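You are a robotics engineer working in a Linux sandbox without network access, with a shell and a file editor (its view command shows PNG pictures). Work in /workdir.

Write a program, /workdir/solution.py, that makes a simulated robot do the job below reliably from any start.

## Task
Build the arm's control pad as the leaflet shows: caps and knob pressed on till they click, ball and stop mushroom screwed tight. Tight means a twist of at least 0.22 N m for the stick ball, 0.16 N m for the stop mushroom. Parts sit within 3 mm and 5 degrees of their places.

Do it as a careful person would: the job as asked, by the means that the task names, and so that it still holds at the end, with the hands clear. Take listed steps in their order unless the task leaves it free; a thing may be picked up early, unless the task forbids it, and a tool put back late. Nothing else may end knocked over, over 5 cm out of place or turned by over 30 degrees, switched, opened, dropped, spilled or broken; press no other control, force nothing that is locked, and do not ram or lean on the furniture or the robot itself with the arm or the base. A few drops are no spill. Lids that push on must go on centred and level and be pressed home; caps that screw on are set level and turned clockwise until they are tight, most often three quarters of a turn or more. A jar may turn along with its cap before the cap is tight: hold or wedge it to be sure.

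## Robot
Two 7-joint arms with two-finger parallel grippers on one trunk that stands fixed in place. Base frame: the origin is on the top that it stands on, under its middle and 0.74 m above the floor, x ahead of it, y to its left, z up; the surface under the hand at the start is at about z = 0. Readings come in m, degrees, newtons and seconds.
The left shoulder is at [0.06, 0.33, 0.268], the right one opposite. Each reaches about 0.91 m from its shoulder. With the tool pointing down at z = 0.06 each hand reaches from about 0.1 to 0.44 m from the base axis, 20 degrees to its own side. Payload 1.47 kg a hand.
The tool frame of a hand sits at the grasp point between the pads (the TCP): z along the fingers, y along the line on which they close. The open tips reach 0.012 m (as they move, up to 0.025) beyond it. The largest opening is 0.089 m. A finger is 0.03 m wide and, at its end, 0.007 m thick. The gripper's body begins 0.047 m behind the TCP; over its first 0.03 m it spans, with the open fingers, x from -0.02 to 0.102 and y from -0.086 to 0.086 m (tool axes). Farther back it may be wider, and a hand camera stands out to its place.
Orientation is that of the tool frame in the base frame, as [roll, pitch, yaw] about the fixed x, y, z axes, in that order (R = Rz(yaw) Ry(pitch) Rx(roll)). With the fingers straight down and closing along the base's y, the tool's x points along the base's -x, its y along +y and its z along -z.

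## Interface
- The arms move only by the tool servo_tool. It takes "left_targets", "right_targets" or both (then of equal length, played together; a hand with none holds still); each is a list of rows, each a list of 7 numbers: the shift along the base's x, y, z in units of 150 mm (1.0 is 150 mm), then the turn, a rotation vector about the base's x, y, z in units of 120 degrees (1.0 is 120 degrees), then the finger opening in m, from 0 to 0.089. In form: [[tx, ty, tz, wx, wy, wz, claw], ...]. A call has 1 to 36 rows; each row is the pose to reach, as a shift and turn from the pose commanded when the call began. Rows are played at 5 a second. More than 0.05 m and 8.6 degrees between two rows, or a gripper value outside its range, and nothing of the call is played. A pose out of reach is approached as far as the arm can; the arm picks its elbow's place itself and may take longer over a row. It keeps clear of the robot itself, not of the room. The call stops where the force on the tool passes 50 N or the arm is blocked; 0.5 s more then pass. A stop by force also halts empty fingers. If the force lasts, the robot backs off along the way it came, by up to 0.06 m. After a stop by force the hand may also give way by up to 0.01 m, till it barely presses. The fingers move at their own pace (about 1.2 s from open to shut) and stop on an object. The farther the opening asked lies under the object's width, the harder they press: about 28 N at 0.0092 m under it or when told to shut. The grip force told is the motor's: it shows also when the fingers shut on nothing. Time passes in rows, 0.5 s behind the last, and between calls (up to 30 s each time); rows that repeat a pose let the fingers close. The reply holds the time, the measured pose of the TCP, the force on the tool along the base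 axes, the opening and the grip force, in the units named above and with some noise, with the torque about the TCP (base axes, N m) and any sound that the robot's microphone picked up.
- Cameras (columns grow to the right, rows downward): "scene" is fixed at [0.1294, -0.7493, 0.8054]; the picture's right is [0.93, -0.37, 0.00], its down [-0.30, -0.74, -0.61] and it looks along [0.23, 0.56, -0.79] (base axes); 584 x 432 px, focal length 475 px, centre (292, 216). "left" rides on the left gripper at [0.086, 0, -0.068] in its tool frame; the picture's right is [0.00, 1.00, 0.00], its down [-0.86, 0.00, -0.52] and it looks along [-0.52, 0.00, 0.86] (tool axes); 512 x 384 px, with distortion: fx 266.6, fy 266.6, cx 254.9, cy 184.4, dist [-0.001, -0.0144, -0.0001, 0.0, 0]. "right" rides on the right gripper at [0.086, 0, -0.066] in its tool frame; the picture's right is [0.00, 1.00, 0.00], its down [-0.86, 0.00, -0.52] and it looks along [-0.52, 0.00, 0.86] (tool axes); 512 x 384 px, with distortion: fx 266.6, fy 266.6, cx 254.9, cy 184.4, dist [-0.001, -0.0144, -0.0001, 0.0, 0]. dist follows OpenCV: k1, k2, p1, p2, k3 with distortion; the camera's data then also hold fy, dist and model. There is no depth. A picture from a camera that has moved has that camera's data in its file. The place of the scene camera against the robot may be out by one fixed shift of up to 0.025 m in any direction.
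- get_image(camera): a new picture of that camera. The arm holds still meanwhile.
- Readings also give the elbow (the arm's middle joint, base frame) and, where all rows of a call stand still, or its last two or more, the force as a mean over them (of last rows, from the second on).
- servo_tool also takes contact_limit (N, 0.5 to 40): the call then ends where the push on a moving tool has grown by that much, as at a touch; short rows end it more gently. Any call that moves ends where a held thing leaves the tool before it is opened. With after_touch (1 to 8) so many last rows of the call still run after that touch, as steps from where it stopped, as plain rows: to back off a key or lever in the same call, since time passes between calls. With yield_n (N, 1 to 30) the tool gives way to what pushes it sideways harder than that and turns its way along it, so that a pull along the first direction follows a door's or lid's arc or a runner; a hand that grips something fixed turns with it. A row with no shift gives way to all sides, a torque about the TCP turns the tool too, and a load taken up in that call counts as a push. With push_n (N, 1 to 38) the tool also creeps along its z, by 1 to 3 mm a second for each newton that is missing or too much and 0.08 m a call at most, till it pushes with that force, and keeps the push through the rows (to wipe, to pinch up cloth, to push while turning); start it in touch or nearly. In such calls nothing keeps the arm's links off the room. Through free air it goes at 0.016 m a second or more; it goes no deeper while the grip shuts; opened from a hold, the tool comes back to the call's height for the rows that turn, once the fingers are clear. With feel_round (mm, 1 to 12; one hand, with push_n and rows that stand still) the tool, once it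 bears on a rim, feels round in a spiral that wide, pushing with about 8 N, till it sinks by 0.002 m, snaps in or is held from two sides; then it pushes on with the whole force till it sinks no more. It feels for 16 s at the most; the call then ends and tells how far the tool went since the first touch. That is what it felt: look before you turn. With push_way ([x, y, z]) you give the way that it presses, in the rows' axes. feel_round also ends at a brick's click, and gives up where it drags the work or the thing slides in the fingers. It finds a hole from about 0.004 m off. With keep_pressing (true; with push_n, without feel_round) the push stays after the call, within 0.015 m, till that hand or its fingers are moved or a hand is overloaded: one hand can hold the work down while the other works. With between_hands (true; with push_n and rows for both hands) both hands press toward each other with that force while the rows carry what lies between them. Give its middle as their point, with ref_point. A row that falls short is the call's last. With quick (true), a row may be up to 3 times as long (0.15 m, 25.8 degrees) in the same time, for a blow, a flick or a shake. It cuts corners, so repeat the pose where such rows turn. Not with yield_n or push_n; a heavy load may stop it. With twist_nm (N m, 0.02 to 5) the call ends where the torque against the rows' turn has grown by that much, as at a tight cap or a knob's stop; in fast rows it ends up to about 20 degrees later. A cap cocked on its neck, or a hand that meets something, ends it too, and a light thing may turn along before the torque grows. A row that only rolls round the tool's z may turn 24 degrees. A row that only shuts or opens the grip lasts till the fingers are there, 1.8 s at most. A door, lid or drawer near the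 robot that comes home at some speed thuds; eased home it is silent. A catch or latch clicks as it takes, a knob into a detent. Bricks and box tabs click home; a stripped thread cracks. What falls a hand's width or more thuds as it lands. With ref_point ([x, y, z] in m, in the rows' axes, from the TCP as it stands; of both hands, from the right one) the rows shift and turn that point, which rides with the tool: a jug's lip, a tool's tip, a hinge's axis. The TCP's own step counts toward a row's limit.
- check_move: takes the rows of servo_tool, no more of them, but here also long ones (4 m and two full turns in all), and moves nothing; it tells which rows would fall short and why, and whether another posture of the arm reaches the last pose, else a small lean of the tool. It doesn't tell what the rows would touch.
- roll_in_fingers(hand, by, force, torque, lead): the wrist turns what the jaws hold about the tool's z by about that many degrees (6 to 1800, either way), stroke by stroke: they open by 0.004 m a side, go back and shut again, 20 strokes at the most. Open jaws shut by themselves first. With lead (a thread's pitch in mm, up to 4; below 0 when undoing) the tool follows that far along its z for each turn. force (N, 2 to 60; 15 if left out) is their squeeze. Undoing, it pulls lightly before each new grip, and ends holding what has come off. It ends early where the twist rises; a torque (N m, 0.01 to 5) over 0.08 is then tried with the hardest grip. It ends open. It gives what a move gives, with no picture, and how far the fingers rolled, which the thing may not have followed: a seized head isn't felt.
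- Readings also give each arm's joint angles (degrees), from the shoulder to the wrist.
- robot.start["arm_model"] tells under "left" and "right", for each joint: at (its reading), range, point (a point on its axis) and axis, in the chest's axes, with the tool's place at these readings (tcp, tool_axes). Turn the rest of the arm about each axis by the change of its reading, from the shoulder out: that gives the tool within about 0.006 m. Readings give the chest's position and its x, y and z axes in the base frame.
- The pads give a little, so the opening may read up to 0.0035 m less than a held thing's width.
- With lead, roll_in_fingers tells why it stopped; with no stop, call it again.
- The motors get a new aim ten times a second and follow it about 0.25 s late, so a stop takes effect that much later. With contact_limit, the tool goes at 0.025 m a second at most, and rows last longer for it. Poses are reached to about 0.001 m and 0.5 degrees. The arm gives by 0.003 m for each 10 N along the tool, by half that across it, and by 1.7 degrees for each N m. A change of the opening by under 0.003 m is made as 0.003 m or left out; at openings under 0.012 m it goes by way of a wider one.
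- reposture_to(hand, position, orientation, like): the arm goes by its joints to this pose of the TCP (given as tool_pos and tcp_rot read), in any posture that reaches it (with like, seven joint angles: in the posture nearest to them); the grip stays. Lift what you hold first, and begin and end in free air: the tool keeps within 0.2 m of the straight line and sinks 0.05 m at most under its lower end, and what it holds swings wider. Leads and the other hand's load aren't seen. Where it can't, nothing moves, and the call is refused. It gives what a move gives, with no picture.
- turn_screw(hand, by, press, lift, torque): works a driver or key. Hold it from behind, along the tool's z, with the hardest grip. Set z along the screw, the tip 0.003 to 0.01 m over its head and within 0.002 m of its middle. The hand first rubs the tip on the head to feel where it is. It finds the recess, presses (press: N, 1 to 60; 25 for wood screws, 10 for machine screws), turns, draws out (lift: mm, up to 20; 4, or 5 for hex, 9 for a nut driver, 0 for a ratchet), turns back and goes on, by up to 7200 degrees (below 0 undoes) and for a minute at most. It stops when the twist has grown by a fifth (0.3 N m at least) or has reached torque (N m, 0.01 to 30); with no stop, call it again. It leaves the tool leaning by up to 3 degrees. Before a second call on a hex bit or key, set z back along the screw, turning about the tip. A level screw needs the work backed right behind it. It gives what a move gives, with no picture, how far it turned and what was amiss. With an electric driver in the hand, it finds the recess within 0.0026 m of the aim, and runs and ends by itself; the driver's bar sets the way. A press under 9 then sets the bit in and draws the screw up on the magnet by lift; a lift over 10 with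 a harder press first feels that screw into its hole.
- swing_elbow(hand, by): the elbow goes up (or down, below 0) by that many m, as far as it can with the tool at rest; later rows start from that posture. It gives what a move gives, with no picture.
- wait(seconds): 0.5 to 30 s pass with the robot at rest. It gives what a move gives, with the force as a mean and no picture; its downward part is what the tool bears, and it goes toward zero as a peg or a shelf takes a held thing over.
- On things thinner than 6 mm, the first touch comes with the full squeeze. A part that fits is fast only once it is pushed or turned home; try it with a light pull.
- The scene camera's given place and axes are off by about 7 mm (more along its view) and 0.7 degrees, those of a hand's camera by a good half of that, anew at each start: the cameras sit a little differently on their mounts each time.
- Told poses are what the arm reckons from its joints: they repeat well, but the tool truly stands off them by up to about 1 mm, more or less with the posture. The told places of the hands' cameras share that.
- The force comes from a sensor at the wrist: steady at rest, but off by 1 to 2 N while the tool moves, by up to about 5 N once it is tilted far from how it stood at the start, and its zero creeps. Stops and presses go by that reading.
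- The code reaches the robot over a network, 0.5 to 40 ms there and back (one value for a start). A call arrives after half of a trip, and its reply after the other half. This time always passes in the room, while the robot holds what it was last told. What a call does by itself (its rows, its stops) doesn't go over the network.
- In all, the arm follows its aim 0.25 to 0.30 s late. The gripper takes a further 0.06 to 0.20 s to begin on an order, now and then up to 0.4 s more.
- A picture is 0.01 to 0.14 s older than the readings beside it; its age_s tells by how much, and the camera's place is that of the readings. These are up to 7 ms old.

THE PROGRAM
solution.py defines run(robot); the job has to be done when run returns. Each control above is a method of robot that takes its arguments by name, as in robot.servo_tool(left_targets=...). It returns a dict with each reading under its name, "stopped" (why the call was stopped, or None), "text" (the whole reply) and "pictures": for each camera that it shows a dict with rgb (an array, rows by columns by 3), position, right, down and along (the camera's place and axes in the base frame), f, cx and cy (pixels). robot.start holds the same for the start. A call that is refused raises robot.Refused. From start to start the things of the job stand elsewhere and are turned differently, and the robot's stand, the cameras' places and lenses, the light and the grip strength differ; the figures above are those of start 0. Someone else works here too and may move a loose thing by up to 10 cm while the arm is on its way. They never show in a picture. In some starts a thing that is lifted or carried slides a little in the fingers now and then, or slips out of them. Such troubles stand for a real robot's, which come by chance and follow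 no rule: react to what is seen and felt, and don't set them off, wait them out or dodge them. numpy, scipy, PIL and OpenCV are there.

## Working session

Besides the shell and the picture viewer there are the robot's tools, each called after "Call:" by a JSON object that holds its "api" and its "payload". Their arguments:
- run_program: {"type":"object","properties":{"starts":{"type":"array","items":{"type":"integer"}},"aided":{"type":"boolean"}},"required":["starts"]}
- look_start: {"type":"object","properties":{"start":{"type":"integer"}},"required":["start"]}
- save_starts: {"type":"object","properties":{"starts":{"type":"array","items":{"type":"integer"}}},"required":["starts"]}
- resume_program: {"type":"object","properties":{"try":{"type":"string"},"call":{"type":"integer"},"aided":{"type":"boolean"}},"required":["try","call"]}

Start 0 reads:
time_s: 0.0
left_tool_pos: [0.4596, -0.0535, 0.2296]
left_tcp_rot: [-180.0, 0.0, -180.0]
left_wrist_force: [0.0, 0.0, 0.0]
left_ft_torque: [0.0, 0.0, 0.0]
left_finger_gap: 0.0889
left_finger_force: 0.0
left_joint angles: [37.8, 16.2, 6.9, 96.2, -2.1, 67.7, -134.8]
left_elbow: [0.16, 0.2439, 0.5351]
right_tool_pos: [0.3931, -0.4022, 0.3572]
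right_tcp_rot: [179.9, 0.0, 179.9]
right_wrist_force: [0.0, 0.0, 0.0]
right_ft_torque: [0.0, 0.0, 0.0]
right_finger_gap: 0.0889
right_finger_force: 0.1
right_joint angles: [-58.2, -33.2, 32.6, 120.2, 17.3, 88.8, 149.7]
right_elbow: [0.0189, -0.2101, 0.5371]
chest position: [-0.0001, 0.0001, 0.2681]
chest axes: [[1.0, 0.0, 0.0], [0.0, 1.0, 0.0], [0.0, 0.0, 1.0]]
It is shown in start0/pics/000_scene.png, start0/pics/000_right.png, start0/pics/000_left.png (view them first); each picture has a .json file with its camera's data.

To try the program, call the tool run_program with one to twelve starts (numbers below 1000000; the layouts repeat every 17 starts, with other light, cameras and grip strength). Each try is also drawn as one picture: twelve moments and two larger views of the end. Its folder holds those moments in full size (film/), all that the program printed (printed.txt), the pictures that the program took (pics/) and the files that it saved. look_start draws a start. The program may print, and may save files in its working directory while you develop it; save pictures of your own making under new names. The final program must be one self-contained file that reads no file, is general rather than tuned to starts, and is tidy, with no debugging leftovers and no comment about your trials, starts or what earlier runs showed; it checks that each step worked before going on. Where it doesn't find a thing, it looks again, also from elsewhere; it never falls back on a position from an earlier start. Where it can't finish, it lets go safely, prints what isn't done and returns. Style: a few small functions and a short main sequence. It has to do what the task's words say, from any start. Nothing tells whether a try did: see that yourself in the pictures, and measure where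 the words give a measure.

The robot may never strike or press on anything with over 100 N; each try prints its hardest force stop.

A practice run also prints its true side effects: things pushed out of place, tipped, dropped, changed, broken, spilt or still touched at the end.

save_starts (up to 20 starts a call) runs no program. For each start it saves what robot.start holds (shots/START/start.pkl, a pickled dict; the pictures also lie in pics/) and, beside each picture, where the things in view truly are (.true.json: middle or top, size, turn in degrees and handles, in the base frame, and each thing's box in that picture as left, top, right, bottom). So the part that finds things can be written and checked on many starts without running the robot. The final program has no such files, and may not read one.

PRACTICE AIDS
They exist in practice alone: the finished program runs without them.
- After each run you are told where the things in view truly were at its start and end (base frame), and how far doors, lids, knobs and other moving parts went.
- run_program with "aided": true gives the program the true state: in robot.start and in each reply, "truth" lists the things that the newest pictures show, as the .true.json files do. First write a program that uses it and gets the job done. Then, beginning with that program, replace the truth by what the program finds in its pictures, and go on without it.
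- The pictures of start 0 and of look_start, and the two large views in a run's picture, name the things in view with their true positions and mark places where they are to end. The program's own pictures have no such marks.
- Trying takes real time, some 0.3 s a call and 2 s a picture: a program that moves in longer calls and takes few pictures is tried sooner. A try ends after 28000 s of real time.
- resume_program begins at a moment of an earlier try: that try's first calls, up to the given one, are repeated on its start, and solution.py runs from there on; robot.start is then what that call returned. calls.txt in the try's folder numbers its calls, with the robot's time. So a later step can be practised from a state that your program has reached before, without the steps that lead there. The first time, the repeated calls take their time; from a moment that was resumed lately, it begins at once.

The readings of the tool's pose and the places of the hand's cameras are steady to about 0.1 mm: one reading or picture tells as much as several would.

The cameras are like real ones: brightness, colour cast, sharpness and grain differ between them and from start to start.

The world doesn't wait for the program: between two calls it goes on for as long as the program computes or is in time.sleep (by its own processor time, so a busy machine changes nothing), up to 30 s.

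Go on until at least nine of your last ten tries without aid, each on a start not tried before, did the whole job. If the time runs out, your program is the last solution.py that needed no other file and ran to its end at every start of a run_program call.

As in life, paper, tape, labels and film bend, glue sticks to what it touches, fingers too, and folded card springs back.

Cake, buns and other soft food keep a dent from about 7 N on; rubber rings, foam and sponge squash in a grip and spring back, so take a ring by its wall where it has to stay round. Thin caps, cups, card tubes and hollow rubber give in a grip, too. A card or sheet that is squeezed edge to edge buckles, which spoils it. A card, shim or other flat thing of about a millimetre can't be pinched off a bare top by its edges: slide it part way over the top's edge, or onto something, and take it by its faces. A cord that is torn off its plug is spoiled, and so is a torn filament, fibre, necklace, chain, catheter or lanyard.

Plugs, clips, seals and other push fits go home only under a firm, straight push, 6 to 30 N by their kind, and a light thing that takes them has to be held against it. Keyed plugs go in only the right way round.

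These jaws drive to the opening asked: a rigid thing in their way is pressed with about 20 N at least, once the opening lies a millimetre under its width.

```bash
cd /workdir; ls -laR . | head -50; cat start0/pics/*.json; nproc; free -g; python3 -c "import cv2, scipy, numpy; print(cv2.__version__, scipy.__version__, numpy.__version__)"; pip list 2>/dev/null
```

```text
.:
total 16
drwxr-xr-x  4 agent agent 4096 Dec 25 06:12 .
drwxr-xr-x 22 root  root  4096 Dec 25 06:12 ..
drwxr-xr-x  2 agent agent 4096 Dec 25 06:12 pics
drwxr-xr-x  3 agent agent 4096 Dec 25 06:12 start0

./pics:
total 8
drwxr-xr-x 2 agent agent 4096 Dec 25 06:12 .
drwxr-xr-x 4 agent agent 4096 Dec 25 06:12 ..

./start0:
total 12
drwxr-xr-x 3 agent agent 4096 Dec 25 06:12 .
drwxr-xr-x 4 agent agent 4096 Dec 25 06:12 ..
drwxr-xr-x 2 agent agent 4096 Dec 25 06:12 pics

./start0/pics:
total 1028
drwxr-xr-x 2 agent agent   4096 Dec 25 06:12 .
drwxr-xr-x 3 agent agent   4096 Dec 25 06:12 ..
-rw-r--r-- 1 agent agent    271 Jan  1  1970 000_left.json
-rw-r--r-- 1 agent agent 299322 Jan  1  1970 000_left.png
-rw-r--r-- 1 agent agent    269 Jan  1  1970 000_right.json
-rw-r--r-- 1 agent agent 288767 Jan  1  1970 000_right.png
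-rw-r--r-- 1 agent agent    197 Jan  1  1970 000_scene.json
-rw-r--r-- 1 agent agent 438210 Jan  1  1970 000_scene.png
{"position": [0.3727, -0.0541, 0.2978], "right": [0.0003, 1.0, -0.001], "down": [0.8555, 0.0003, 0.5177], "along": [0.5177, -0.001, -0.8555], "f": 266.6, "cx": 254.9, "cy": 184.4, "fy": 266.6, "dist": [-0.001, -0.0144, -0.0001, 0.0, 0], "model": "radial", "age_s": 0.049}{"position": [0.3073, -0.4024, 0.4237], "right": [0.0014, 1.0, 0.001], "down": [0.855, -0.0017, 0.5186], "along": [0.5187, 0.0001, -0.855], "f": 266.6, "cx": 254.9, "cy": 184.4, "fy": 266.6, "dist": [-0.001, -0.0144, -0.0001, 0.0, 0], "model": "radial", "age_s": 0.038}{"position": [0.1294, -0.7493, 0.8054], "right": [0.9283, -0.3719, 0.0], "down": [-0.2953, -0.7371, -0.6078], "along": [0.226, 0.5642, -0.7941], "f": 474.7, "cx": 292.0, "cy": 216.0, "age_s": 0.03}2
               total        used        free      shared  buff/cache   available
Mem:               3           0           3           0           0           3
Swap:              0           0           0
4.12.0 1.16.1 2.3.5
```

View /workdir/start0/pics/000_scene.png

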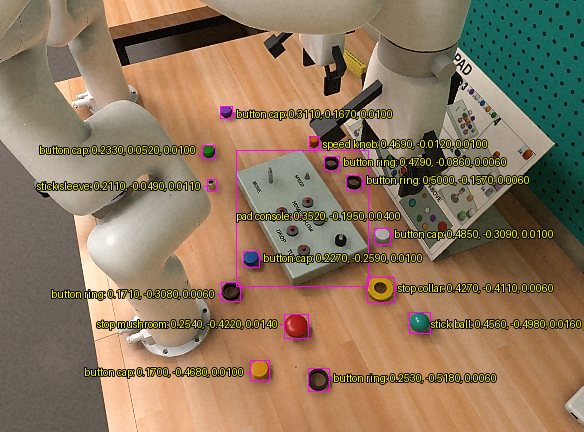

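View /workdir/start0/pics/000_right.png

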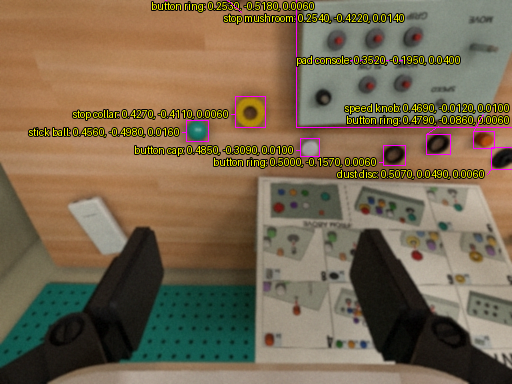

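View /workdir/start0/pics/000_left.png

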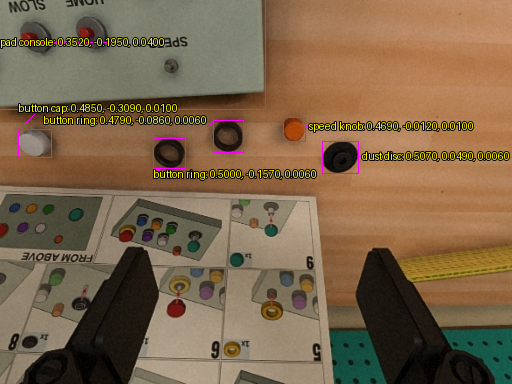

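Call:
{"api": "save_starts", "payload": {"starts": [0,1,2,3,4,5,6,7,8,9,10,11,12,13,14,15,16]}}

```text
shots/0: start.pkl, pics/000_scene.true.json, pics/000_right.true.json, pics/000_left.true.json
shots/1: start.pkl, pics/000_scene.true.json, pics/000_right.true.json, pics/000_left.true.json
shots/2: start.pkl, pics/000_scene.true.json, pics/000_right.true.json, pics/000_left.true.json
shots/3: start.pkl, pics/000_scene.true.json, pics/000_right.true.json, pics/000_left.true.json
shots/4: start.pkl, pics/000_scene.true.json, pics/000_right.true.json, pics/000_left.true.json
shots/5: start.pkl, pics/000_scene.true.json, pics/000_right.true.json, pics/000_left.true.json
shots/6: start.pkl, pics/000_scene.true.json, pics/000_right.true.json, pics/000_left.true.json
shots/7: start.pkl, pics/000_scene.true.json, pics/000_right.true.json, pics/000_left.true.json
shots/8: start.pkl, pics/000_scene.true.json, pics/000_right.true.json, pics/000_left.true.json
shots/9: start.pkl, pics/000_scene.true.json, pics/000_right.true.json, pics/000_left.true.json
shots/10: start.pkl, pics/000_scene.true.json, pics/000_right.true.json, pics/000_left.true.json
shots/11: start.pkl, pics/000_scene.true.json, pics/000_right.true.json, pics/000_left.true.json
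shots/12: start.pkl, pics/000_scene.true.json, pics/000_right.true.json, pics/000_left.true.json
shots/13: start.pkl, pics/000_scene.true.json, pics/000_right.true.json, pics/000_left.true.json
shots/14: start.pkl, pics/000_scene.true.json, pics/000_right.true.json, pics/000_left.true.json
shots/15: start.pkl, pics/000_scene.true.json, pics/000_right.true.json, pics/000_left.true.json
shots/16: start.pkl, pics/000_scene.true.json, pics/000_right.true.json, pics/000_left.true.json
```

Call:
{"api": "look_start", "payload": {"start": 1}}

```text
time_s: 0.0
left_tool_pos: [0.2947, 0.4408, 0.3139]
left_tcp_rot: [-180.0, 0.0, 180.0]
left_wrist_force: [0.0, 0.0, 0.0]
left_ft_torque: [0.0, 0.0, 0.0]
left_finger_gap: 0.0888
left_finger_force: 0.2
left_joint angles: [-49.3, -46.1, 15.9, 138.9, 11.4, 86.2, 141.2]
left_elbow: [-0.044, 0.1871, 0.508]
right_tool_pos: [0.4574, 0.0658, 0.2511]
right_tcp_rot: [179.9, 0.0, -179.9]
right_wrist_force: [0.0, 0.0, 0.0]
right_ft_torque: [0.0, 0.0, 0.0]
right_finger_gap: 0.0888
right_finger_force: 0.1
right_joint angles: [41.2, 16.9, 4.3, 91.6, -1.3, 71.5, -134.4]
right_elbow: [0.159, -0.238, 0.5329]
chest position: [0.0001, -0.0001, 0.2681]
chest axes: [[1.0, 0.0004, 0.0], [-0.0004, 1.0, 0.0], [0.0, 0.0, 1.0]]
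pictures: runs/002_start1/pics/000_scene.png, runs/002_start1/pics/000_right.png, runs/002_start1/pics/000_left.png
```

```bash
cd /workdir; ls shots/0 shots/0/pics; cat shots/0/pics/000_scene.true.json; echo; cat shots/0/pics/000_left.true.json; python3 -c "
import pickle
d=pickle.load(open('shots/0/start.pkl','rb'))
for k,v in d.items():
    if k=='pictures':
        for c,p in v.items(): print(c,{kk:(vv if kk!='rgb' else vv.shape) for kk,vv in p.items()})
    else: print(k,':',v)
"
```

```text
shots/0:
pics
start.pkl

shots/0/pics:
000_left.json
000_left.png
000_left.true.json
000_right.json
000_right.png
000_right.true.json
000_scene.json
000_scene.png
000_scene.true.json
{"time_s": 0.0, "things": [{"name": "pad console", "centre": [0.352, -0.195, 0.04], "size": [0.29, 0.16, 0.08], "yaw": -87.0, "tilt": 0, "foot_top_z": [0.0, 0.08], "box": [236, 150, 368, 286]}, {"name": "button ring", "centre": [0.253, -0.518, 0.006], "size": [0.034, 0.034, 0.012], "yaw": 93.0, "tilt": 0, "foot_top_z": [0.0, 0.012], "box": [308, 368, 329, 391]}, {"name": "button ring", "centre": [0.171, -0.308, 0.006], "size": [0.034, 0.034, 0.012], "yaw": -104.0, "tilt": 0, "foot_top_z": [0.0, 0.012], "box": [221, 282, 240, 301]}, {"name": "button ring", "centre": [0.5, -0.157, 0.006], "size": [0.034, 0.034, 0.012], "yaw": 84.0, "tilt": 0, "foot_top_z": [0.0, 0.012], "box": [346, 175, 362, 190]}, {"name": "button ring", "centre": [0.479, -0.086, 0.006], "size": [0.034, 0.034, 0.012], "yaw": -145.0, "tilt": 0, "foot_top_z": [0.0, 0.012], "box": [324, 156, 339, 170]}, {"name": "dust disc", "centre": [0.507, 0.049, 0.006], "size": [0.042, 0.042, 0.012], "yaw": 91.0, "tilt": 0, "foot_top_z": [0.0, 0.012]}, {"name": "stick sleeve", "centre": [0.211, -0.049, 0.011], "size": [0.016, 0.015, 0.022], "yaw":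 83.0, "tilt": 0, "foot_top_z": [0.0, 0.022], "box": [207, 179, 216, 191]}, {"name": "stop collar", "centre": [0.427, -0.411, 0.006], "size": [0.048, 0.048, 0.012], "yaw": -138.0, "tilt": 0, "foot_top_z": [0.0, 0.013], "box": [367, 277, 394, 302]}, {"name": "button cap", "centre": [0.233, 0.052, 0.01], "size": [0.03, 0.03, 0.02], "yaw": 47.0, "tilt": 0, "foot_top_z": [0.0, 0.02], "box": [202, 145, 215, 158]}, {"name": "button cap", "centre": [0.17, -0.468, 0.01], "size": [0.03, 0.03, 0.02], "yaw": -93.0, "tilt": 0, "foot_top_z": [0.0, 0.02], "box": [250, 360, 269, 380]}, {"name": "button cap", "centre": [0.227, -0.259, 0.01], "size": [0.03, 0.03, 0.02], "yaw": -99.0, "tilt": 0, "foot_top_z": [0.0, 0.02], "box": [243, 251, 259, 267]}, {"name": "button cap", "centre": [0.485, -0.309, 0.01], "size": [0.03, 0.03, 0.02], "yaw": 145.0, "tilt": 0, "foot_top_z": [0.0, 0.02], "box": [374, 228, 390, 244]}, {"name": "button cap", "centre": [0.311, 0.167, 0.01], "size": [0.03, 0.03, 0.02], "yaw": -78.0, "tilt": 0, "foot_top_z": [0.0, 0.02], "box": [220, 106, 232, 118]}, {"name": "stick ball", "centre": [0.456, -0.498, 0.016], "size": [0.035, 0.035, 0.032], "yaw": -130.0, "tilt": 0, "foot_top_z": [0.0, 0.032], "box": [409, 312, 430, 333]}, {"name": "stop mushroom", "centre": [0.254, -0.422, 0.014], "size": [0.04, 0.04, 0.027], "yaw": -144.0, "tilt": 0, "foot_top_z": [0.0, 0.027], "box": [284, 314, 308, 338]}, {"name": "speed knob", "centre": [0.469, -0.012, 0.01], "size": [0.022, 0.022, 0.02], "yaw": -110.0, "tilt": 0, "foot_top_z": [0.0, 0.02], "box": [309, 136, 319, 148]}]}
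{"time_s": 0.0, "things": [{"name": "pad console", "centre": [0.352, -0.195, 0.04], "size": [0.29, 0.16, 0.08], "yaw": -87.0, "tilt": 0, "foot_top_z": [0.0, 0.08], "box": [-20, -25, 265, 109]}, {"name": "button ring", "centre": [0.253, -0.518, 0.006], "size": [0.034, 0.034, 0.012], "yaw": 93.0, "tilt": 0, "foot_top_z": [0.0, 0.012]}, {"name": "button ring", "centre": [0.171, -0.308, 0.006], "size": [0.034, 0.034, 0.012], "yaw": -104.0, "tilt": 0, "foot_top_z": [0.0, 0.012]}, {"name": "button ring", "centre": [0.5, -0.157, 0.006], "size": [0.034, 0.034, 0.012], "yaw": 84.0, "tilt": 0, "foot_top_z": [0.0, 0.012], "box": [153, 138, 185, 168]}, {"name": "button ring", "centre": [0.479, -0.086, 0.006], "size": [0.034, 0.034, 0.012], "yaw": -145.0, "tilt": 0, "foot_top_z": [0.0, 0.012], "box": [213, 120, 243, 152]}, {"name": "dust disc", "centre": [0.507, 0.049, 0.006], "size": [0.042, 0.042, 0.012], "yaw": 91.0, "tilt": 0, "foot_top_z": [0.0, 0.012], "box": [322, 141, 358, 173]}, {"name": "stick sleeve", "centre": [0.211, -0.049, 0.011], "size": [0.016, 0.015, 0.022], "yaw": 83.0, "tilt": 0, "foot_top_z": [0.0, 0.022]}, {"name": "stop collar", "centre": [0.427, -0.411, 0.006], "size": [0.048, 0.048, 0.012], "yaw": -138.0, "tilt": 0, "foot_top_z": [0.0, 0.013]}, {"name": "button cap", "centre": [0.233, 0.052, 0.01], "size": [0.03, 0.03, 0.02], "yaw": 47.0, "tilt": 0, "foot_top_z": [0.0, 0.02]}, {"name": "button cap", "centre": [0.17, -0.468, 0.01], "size": [0.03, 0.03, 0.02], "yaw": -93.0, "tilt": 0, "foot_top_z": [0.0, 0.02]}, {"name": "button cap", "centre": [0.227, -0.259, 0.01], "size": [0.03, 0.03, 0.02], "yaw": -99.0, "tilt": 0, "foot_top_z": [0.0, 0.02]}, {"name": "button cap", "centre": [0.485, -0.309, 0.01], "size": [0.03, 0.03, 0.02], "yaw": 145.0, "tilt": 0, "foot_top_z":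 [0.0, 0.02], "box": [18, 129, 51, 157]}, {"name": "button cap", "centre": [0.311, 0.167, 0.01], "size": [0.03, 0.03, 0.02], "yaw": -78.0, "tilt": 0, "foot_top_z": [0.0, 0.02]}, {"name": "stick ball", "centre": [0.456, -0.498, 0.016], "size": [0.035, 0.035, 0.032], "yaw": -130.0, "tilt": 0, "foot_top_z": [0.0, 0.032]}, {"name": "stop mushroom", "centre": [0.254, -0.422, 0.014], "size": [0.04, 0.04, 0.027], "yaw": -144.0, "tilt": 0, "foot_top_z": [0.0, 0.027]}, {"name": "speed knob", "centre": [0.469, -0.012, 0.01], "size": [0.022, 0.022, 0.02], "yaw": -110.0, "tilt": 0, "foot_top_z": [0.0, 0.02], "box": [283, 117, 305, 141]}]}stopped : None
text : time_s: 0.0
left_tool_pos: [0.4596, -0.0535, 0.2296]
left_tcp_rot: [-180.0, 0.0, -180.0]
left_wrist_force: [0.0, 0.0, 0.0]
left_ft_torque: [0.0, 0.0, 0.0]
left_finger_gap: 0.0889
left_finger_force: 0.0
left_joint angles: [37.8, 16.2, 6.9, 96.2, -2.1, 67.7, -134.8]
left_elbow: [0.16, 0.2439, 0.5351]
right_tool_pos: [0.3931, -0.4022, 0.3572]
right_tcp_rot: [179.9, 0.0, 179.9]
right_wrist_force: [0.0, 0.0, 0.0]
right_ft_torque: [0.0, 0.0, 0.0]
right_finger_gap: 0.0889
right_finger_force: 0.1
right_joint angles: [-58.2, -33.2, 32.6, 120.2, 17.3, 88.8, 149.7]
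right_elbow: [0.0189, -0.2101, 0.5371]
chest position: [-0.0001, 0.0001, 0.2681]
chest axes: [[1.0, 0.0, 0.0], [0.0, 1.0, 0.0], [0.0, 0.0, 1.0]]
time_s : 0.0
left_tool_pos : [0.4596, -0.0535, 0.2296]
left_tcp_rot : [-180.0, 0.0, -180.0]
left_wrist_force : [0.0, 0.0, 0.0]
left_ft_torque : [0.0, 0.0, 0.0]
left_finger_gap : 0.0889
left_finger_force : 0.0
left_joint angles : [37.8, 16.2, 6.9, 96.2, -2.1, 67.7, -134.8]
left_elbow : [0.16, 0.2439, 0.5351]
right_tool_pos : [0.3931, -0.4022, 0.3572]
right_tcp_rot : [179.9, 0.0, 179.9]
right_wrist_force : [0.0, 0.0, 0.0]
right_ft_torque : [0.0, 0.0, 0.0]
right_finger_gap : 0.0889
right_finger_force : 0.1
right_joint angles : [-58.2, -33.2, 32.6, 120.2, 17.3, 88.8, 149.7]
right_elbow : [0.0189, -0.2101, 0.5371]
chest position : [-0.0001, 0.0001, 0.2681]
chest axes : [[1.0, 0.0, 0.0], [0.0, 1.0, 0.0], [0.0, 0.0, 1.0]]
scene {'position': array([ 0.1294, -0.7493,  0.8054]), 'right': array([ 0.9283, -0.3719,  0.    ]), 'down': array([-0.2953, -0.7371, -0.6078]), 'along': array([ 0.226 ,  0.5642, -0.7941]), 'f': 474.7, 'cx': 292.0, 'cy': 216.0, 'age_s': 0.03, 'rgb': (432, 584, 3)}
right {'position': array([ 0.3073, -0.4024,  0.4237]), 'right': array([0.0014, 1.    , 0.001 ]), 'down': array([ 0.855 , -0.0017,  0.5186]), 'along': array([ 5.187e-01,  1.000e-04, -8.550e-01]), 'f': 266.6, 'cx': 254.9, 'cy': 184.4, 'fy': 266.6, 'dist': array([-0.001 , -0.0144, -0.0001,  0.    ,  0.    ]), 'model': 'radial', 'age_s': 0.038, 'rgb': (384, 512, 3)}
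left {'position': array([ 0.3727, -0.0541,  0.2978]), 'right': array([ 3.e-04,  1.e+00, -1.e-03]), 'down': array([8.555e-01, 3.000e-04, 5.177e-01]), 'along': array([ 0.5177, -0.001 , -0.8555]), 'f': 266.6, 'cx': 254.9, 'cy': 184.4, 'fy': 266.6, 'dist': array([-0.001 , -0.0144, -0.0001,  0.    ,  0.    ]), 'model': 'radial', 'age_s': 0.049, 'rgb': (384, 512, 3)}
arm_model : {'left': {'at': [37.8, 16.19, 6.93, 96.22, -2.09, 67.72, -134.77], 'range': [[-175.0, 175.0], [-116.0, 118.0], [-175.0, 175.0], [-3.0, 181.0], [-175.0, 175.0], [-95.0, 178.0], [-175.0, 175.0]], 'point': [[0.06, 0.33, 0.0], [0.06, 0.33, 0.0], [0.1246, 0.2799, 0.2814], [0.1602, 0.2442, 0.2669], [0.406, 0.0003, 0.2087], [0.406, 0.0003, 0.2087], [0.4595, -0.0537, 0.1117]], 'axis': [[0.0, 0.0, -1.0], [0.6129, 0.7902, 0.0], [-0.2204, 0.1709, -0.9603], [0.7, 0.7134, -0.0337], [-0.6515, 0.6571, 0.3792], [0.7102, 0.704, 0.0], [0.0, -0.0001, 1.0]], 'slides': [False, False, False, False, False, False, False], 'tcp': [0.4595, -0.0536, -0.0381], 'tool_axes': [[-1.0, 0.0003, 0.0], [0.0003, 1.0, 0.0001], [0.0, 0.0001, -1.0]]}, 'right': {'at': [-58.19, -33.23, 32.63, 120.15, 17.32, 88.81, 149.68], 'range': [[-175.0, 175.0], [-116.0, 118.0], [-175.0, 175.0], [-3.0, 181.0], [-175.0, 175.0], [-95.0, 178.0], [-175.0, 175.0]], 'point': [[0.06, -0.33, 0.0], [0.06, -0.33, 0.0], [-0.0246, -0.1935, 0.2451], [0.0189, -0.2101, 0.2694], [0.3272, -0.3644, 0.3361], [0.3272, -0.3644, 0.3361], [0.3928, -0.4026, 0.2391]], 'axis': [[0.0, 0.0, 1.0], [0.8498, 0.527, 0.0], [-0.2888, 0.4657, 0.8365], [0.4781, 0.8271, -0.2955], [0.8623, -0.5059, -0.0211], [0.5061, 0.8625, 0.0023], [0.0009, 0.0022, -1.0]], 'slides': [False, False, False, False, False, False, False], 'tcp': [0.393, -0.4023, 0.0893], 'tool_axes': [[-1.0, 0.0015, -0.0009], [0.0015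, 1.0, 0.0022], [0.0009, 0.0022, -1.0]]}}
```

View /workdir/runs/002_start1/pics/000_scene.png

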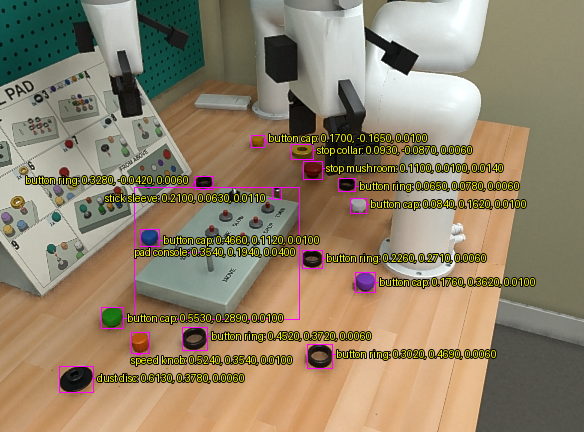

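```bash
cd /workdir; mkdir -p tmp; cat > tmp/sheet.py <<'E'
import pickle, numpy as np, cv2, json
for g in range(0,17,3):
    rows=[]
    for s in range(g,min(g+3,17)):
        d=pickle.load(open(f'shots/{s}/start.pkl','rb'))
        ims=[]
        for c in ['scene','left','right']:
            im=d['pictures'][c]['rgb'][:,:,::-1].copy()
            im=cv2.copyMakeBorder(im,0,432-im.shape[0],0,0,0)
            cv2.putText(im,f'{s} {c}',(5,20),0,0.7,(0,255,255),2)
            ims.append(im)
        rows.append(np.hstack(ims))
    cv2.imwrite(f'tmp/sheet{g}.png',np.vstack(rows))
for s in range(17):
    d=pickle.load(open(f'shots/{s}/start.pkl','rb'))
    t=json.load(open(f'shots/{s}/pics/000_scene.true.json'))['things']
    print(s,d['left_tool_pos'],d['right_tool_pos'],d['pictures']['scene']['position'],d['chest position'],[ (x['centre'],x['size'],x['yaw']) for x in t if 'console' in x['name']],len(t))
    from collections import Counter
    print('   ',dict(Counter(x['name'] for x in t)))
E
python3 tmp/sheet.py
```

```text
0 [0.4596, -0.0535, 0.2296] [0.3931, -0.4022, 0.3572] [ 0.1294 -0.7493  0.8054] [-0.0001, 0.0001, 0.2681] [([0.352, -0.195, 0.04], [0.29, 0.16, 0.08], -87.0)] 16
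    {'pad console': 1, 'button ring': 4, 'dust disc': 1, 'stick sleeve': 1, 'stop collar': 1, 'button cap': 5, 'stick ball': 1, 'stop mushroom': 1, 'speed knob': 1}
1 [0.2947, 0.4408, 0.3139] [0.4574, 0.0658, 0.2511] [0.5436 0.9532 0.6124] [0.0001, -0.0001, 0.2681] [([0.354, 0.194, 0.04], [0.29, 0.16, 0.08], -134.0)] 16
    {'pad console': 1, 'button ring': 5, 'dust disc': 1, 'stick sleeve': 1, 'stop collar': 1, 'button cap': 5, 'stop mushroom': 1, 'speed knob': 1}
2 [0.4626, -0.02, 0.3598] [0.3875, -0.5109, 0.3075] [-0.1575  0.1945  0.7883] [-0.0001, 0.0, 0.268] [([0.36, -0.25, 0.04], [0.29, 0.16, 0.08], -90.0)] 16
    {'pad console': 1, 'button ring': 5, 'dust disc': 1, 'stick sleeve': 1, 'stop collar': 1, 'button cap': 5, 'stick ball': 1, 'stop mushroom': 1}
3 [0.5091, -0.0009, 0.2969] [0.4052, -0.4776, 0.258] [0.0142 0.221  0.9051] [0.0001, -0.0001, 0.268] [([0.356, -0.3, 0.04], [0.29, 0.16, 0.08], -90.0)] 16
    {'pad console': 1, 'button ring': 5, 'dust disc': 1, 'stick sleeve': 1, 'button cap': 5, 'stick ball': 1, 'stop mushroom': 1, 'speed knob': 1}
4 [0.5284, 0.0077, 0.3005] [0.4025, -0.4099, 0.3427] [ 0.1278 -0.0702  1.0265] [0.0001, -0.0001, 0.2681] [([0.352, -0.212, 0.04], [0.29, 0.16, 0.08], -97.0)] 16
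    {'pad console': 1, 'button ring': 5, 'dust disc': 1, 'stick sleeve': 1, 'stop collar': 1, 'button cap': 5, 'stick ball': 1, 'stop mushroom': 1}
5 [0.4332, 0.5052, 0.3233] [0.4539, 0.0898, 0.2705] [0.8777 1.0889 0.7845] [0.0001, -0.0, 0.2679] [([0.316, 0.163, 0.04], [0.29, 0.16, 0.08], -134.0)] 16
    {'pad console': 1, 'button ring': 5, 'dust disc': 1, 'stick sleeve': 1, 'stop collar': 1, 'button cap': 4, 'stick ball': 1, 'stop mushroom': 1, 'speed knob': 1}
6 [0.4073, 0.4948, 0.3289] [0.4621, -0.0294, 0.3494] [-0.6545  0.1658  1.0702] [-0.0001, 0.0002, 0.2679] [([0.348, 0.111, 0.04], [0.29, 0.16, 0.08], -135.0)] 16
    {'pad console': 1, 'button ring': 5, 'dust disc': 1, 'stick sleeve': 1, 'stop collar': 1, 'button cap': 5, 'stick ball': 1, 'stop mushroom': 1}
7 [0.462, -0.0253, 0.2592] [0.0682, -0.7305, 0.3087] [0.0209 0.1948 0.9326] [-0.0, 0.0001, 0.2682] [([0.34, -0.221, 0.04], [0.29, 0.16, 0.08], -88.0)] 16
    {'pad console': 1, 'button ring': 5, 'dust disc': 1, 'stick sleeve': 1, 'stop collar': 1, 'button cap': 5, 'stick ball': 1, 'stop mushroom': 1}
8 [0.389, -0.0467, 0.2919] [0.2855, -0.4435, 0.3161] [-0.0863 -0.0182  0.7568] [-0.0001, -0.0, 0.2681] [([0.354, -0.201, 0.04], [0.29, 0.16, 0.08], -91.0)] 16
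    {'pad console': 1, 'button ring': 4, 'dust disc': 1, 'stick sleeve': 1, 'stop collar': 1, 'button cap': 5, 'stick ball': 1, 'stop mushroom': 1, 'speed knob': 1}
9 [0.3906, -0.0289, 0.3334] [0.3607, -0.5351, 0.2612] [-0.1848  0.3754  0.7303] [0.0, 0.0001, 0.2681] [([0.36, -0.2, 0.04], [0.29, 0.16, 0.08], -90.0)] 16
    {'pad console': 1, 'button ring': 5, 'dust disc': 1, 'stick sleeve': 1, 'stop collar': 1, 'button cap': 4, 'stick ball': 1, 'stop mushroom': 1, 'speed knob': 1}
10 [0.4604, -0.0478, 0.2512] [0.4128, -0.49, 0.2845] [-0.0822 -0.0227  0.7609] [-0.0001, 0.0002, 0.268] [([0.354, -0.229, 0.04], [0.29, 0.16, 0.08], -93.0)] 16
    {'pad console': 1, 'button ring': 5, 'dust disc': 1, 'stick sleeve': 1, 'button cap': 4, 'stick ball': 1, 'stop mushroom': 1, 'speed knob': 1, 'leaflet': 1}
11 [0.389, 0.0446, 0.3163] [0.4332, -0.4253, 0.2812] [ 0.188  -0.846   0.7161] [-0.0001, -0.0, 0.2679] [([0.346, -0.211, 0.04], [0.29, 0.16, 0.08], -92.0)] 16
    {'pad console': 1, 'button ring': 5, 'dust disc': 1, 'stick sleeve': 1, 'stop collar': 1, 'button cap': 4, 'stick ball': 1, 'stop mushroom': 1, 'speed knob': 1}
12 [0.4084, 0.4485, 0.2563] [0.3885, 0.0511, 0.3566] [0.5889 1.0315 1.1499] [0.0, -0.0001, 0.268] [([0.325, 0.17, 0.04], [0.29, 0.16, 0.08], -135.0)] 16
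    {'pad console': 1, 'button ring': 4, 'dust disc': 1, 'stick sleeve': 1, 'button cap': 5, 'stick ball': 1, 'stop mushroom': 1, 'speed knob': 1, 'leaflet': 1}
13 [0.3843, 0.4616, 0.3287] [0.4627, 0.0091, 0.2797] [0.6017 0.7038 0.8073] [-0.0002, -0.0002, 0.268] [([0.309, 0.176, 0.04], [0.29, 0.16, 0.08], -136.0)] 16
    {'pad console': 1, 'button ring': 5, 'dust disc': 1, 'stick sleeve': 1, 'stop collar': 1, 'button cap': 5, 'stop mushroom': 1, 'speed knob': 1}
14 [0.2468, 0.6842, 0.3287] [0.5107, -0.0288, 0.2783] [-0.2726 -0.1313  0.9536] [-0.0001, -0.0, 0.268] [([0.336, 0.094, 0.04], [0.29, 0.16, 0.08], -135.0)] 16
    {'pad console': 1, 'button ring': 5, 'dust disc': 1, 'stick sleeve': 1, 'stop collar': 1, 'button cap': 5, 'stick ball': 1, 'stop mushroom': 1}
15 [0.4613, -0.0431, 0.2302] [0.2704, -0.4146, 0.3193] [-0.085  -0.03    0.7608] [-0.0, -0.0001, 0.2679] [([0.36, -0.2, 0.04], [0.29, 0.16, 0.08], -90.0)] 16
    {'pad console': 1, 'button ring': 4, 'dust disc': 1, 'stick sleeve': 1, 'stop collar': 1, 'button cap': 5, 'stick ball': 1, 'stop mushroom': 1, 'speed knob': 1}
16 [0.3872, 0.0575, 0.3054] [0.3493, -0.1782, 0.3596] [-0.4374  0.1163  0.7023] [-0.0002, -0.0001, 0.268] [([0.292, -0.063, 0.04], [0.29, 0.16, 0.08], -46.0)] 16
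    {'pad console': 1, 'button ring': 5, 'dust disc': 1, 'stop collar': 1, 'button cap': 5, 'stick ball': 1, 'stop mushroom': 1, 'speed knob': 1}
```

View /workdir/tmp/sheet0.png

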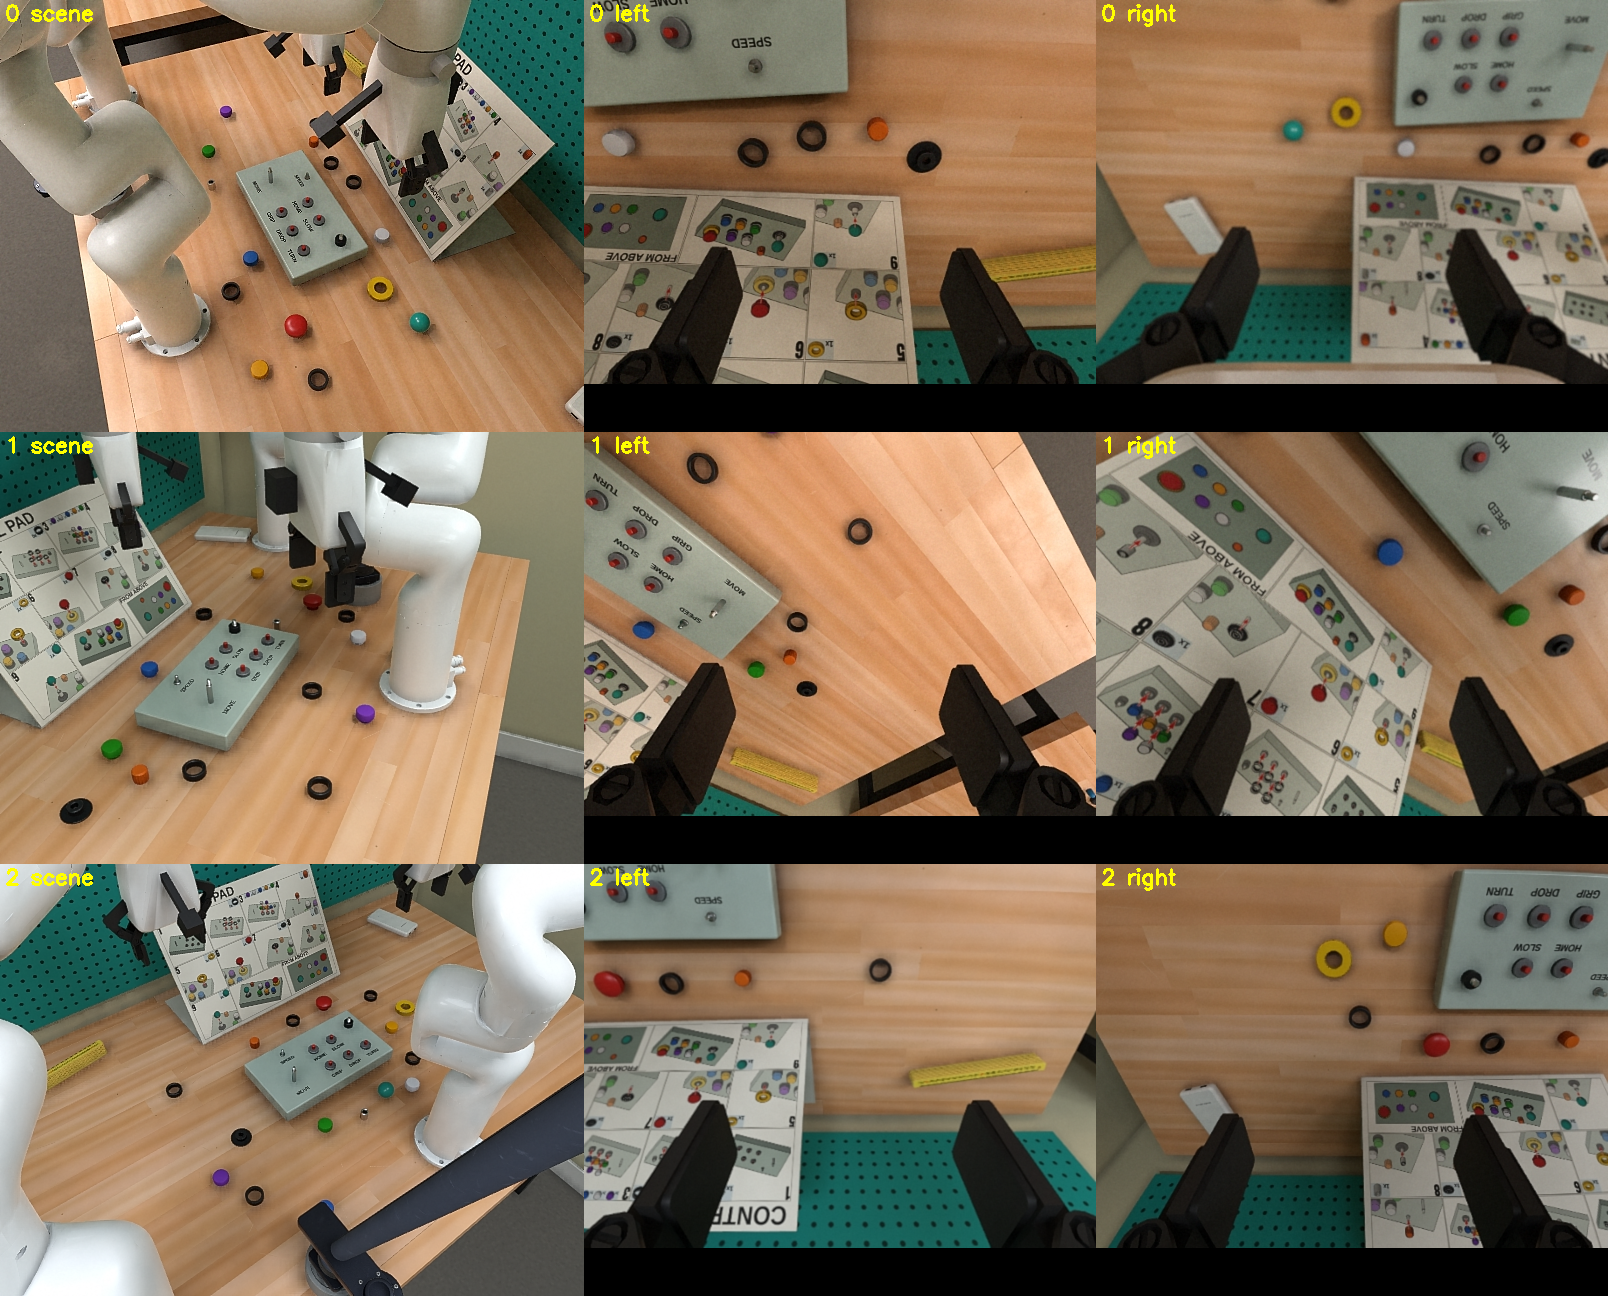

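```bash
cd /workdir; cat > tmp/sheet2.py <<'E'
import pickle, numpy as np, cv2, json
ims=[]
for s in range(3,17):
    d=pickle.load(open(f'shots/{s}/start.pkl','rb'))
    im=d['pictures']['scene']['rgb'][:,:,::-1].copy()
    cv2.putText(im,f'{s}',(5,20),0,0.7,(0,255,255),2)
    ims.append(im)
ims.append(ims[0]*0)
cv2.imwrite('tmp/sA.png',np.vstack([np.hstack(ims[i:i+3]) for i in (0,3,6)]))
cv2.imwrite('tmp/sB.png',np.vstack([np.hstack(ims[i:i+3]) for i in (9,12)]))
for s in (10,12):
    t=json.load(open(f'shots/{s}/pics/000_scene.true.json'))['things']
    print([x for x in t if 'leaf' in x['name']])
E
python3 tmp/sheet2.py
```

```text
[{'name': 'leaflet', 'centre': [0.664, -0.224, 0.133], 'size': [0.42, 0.193, 0.265], 'yaw': -94.0, 'tilt': 0, 'foot_top_z': [0.0, 0.265], 'box': [240, 74, 341, 171]}]
[{'name': 'leaflet', 'centre': [0.545, -0.014, 0.133], 'size': [0.42, 0.193, 0.265], 'yaw': -134.0, 'tilt': 0, 'foot_top_z': [0.0, 0.265], 'box': [78, 35, 246, 247]}]
```

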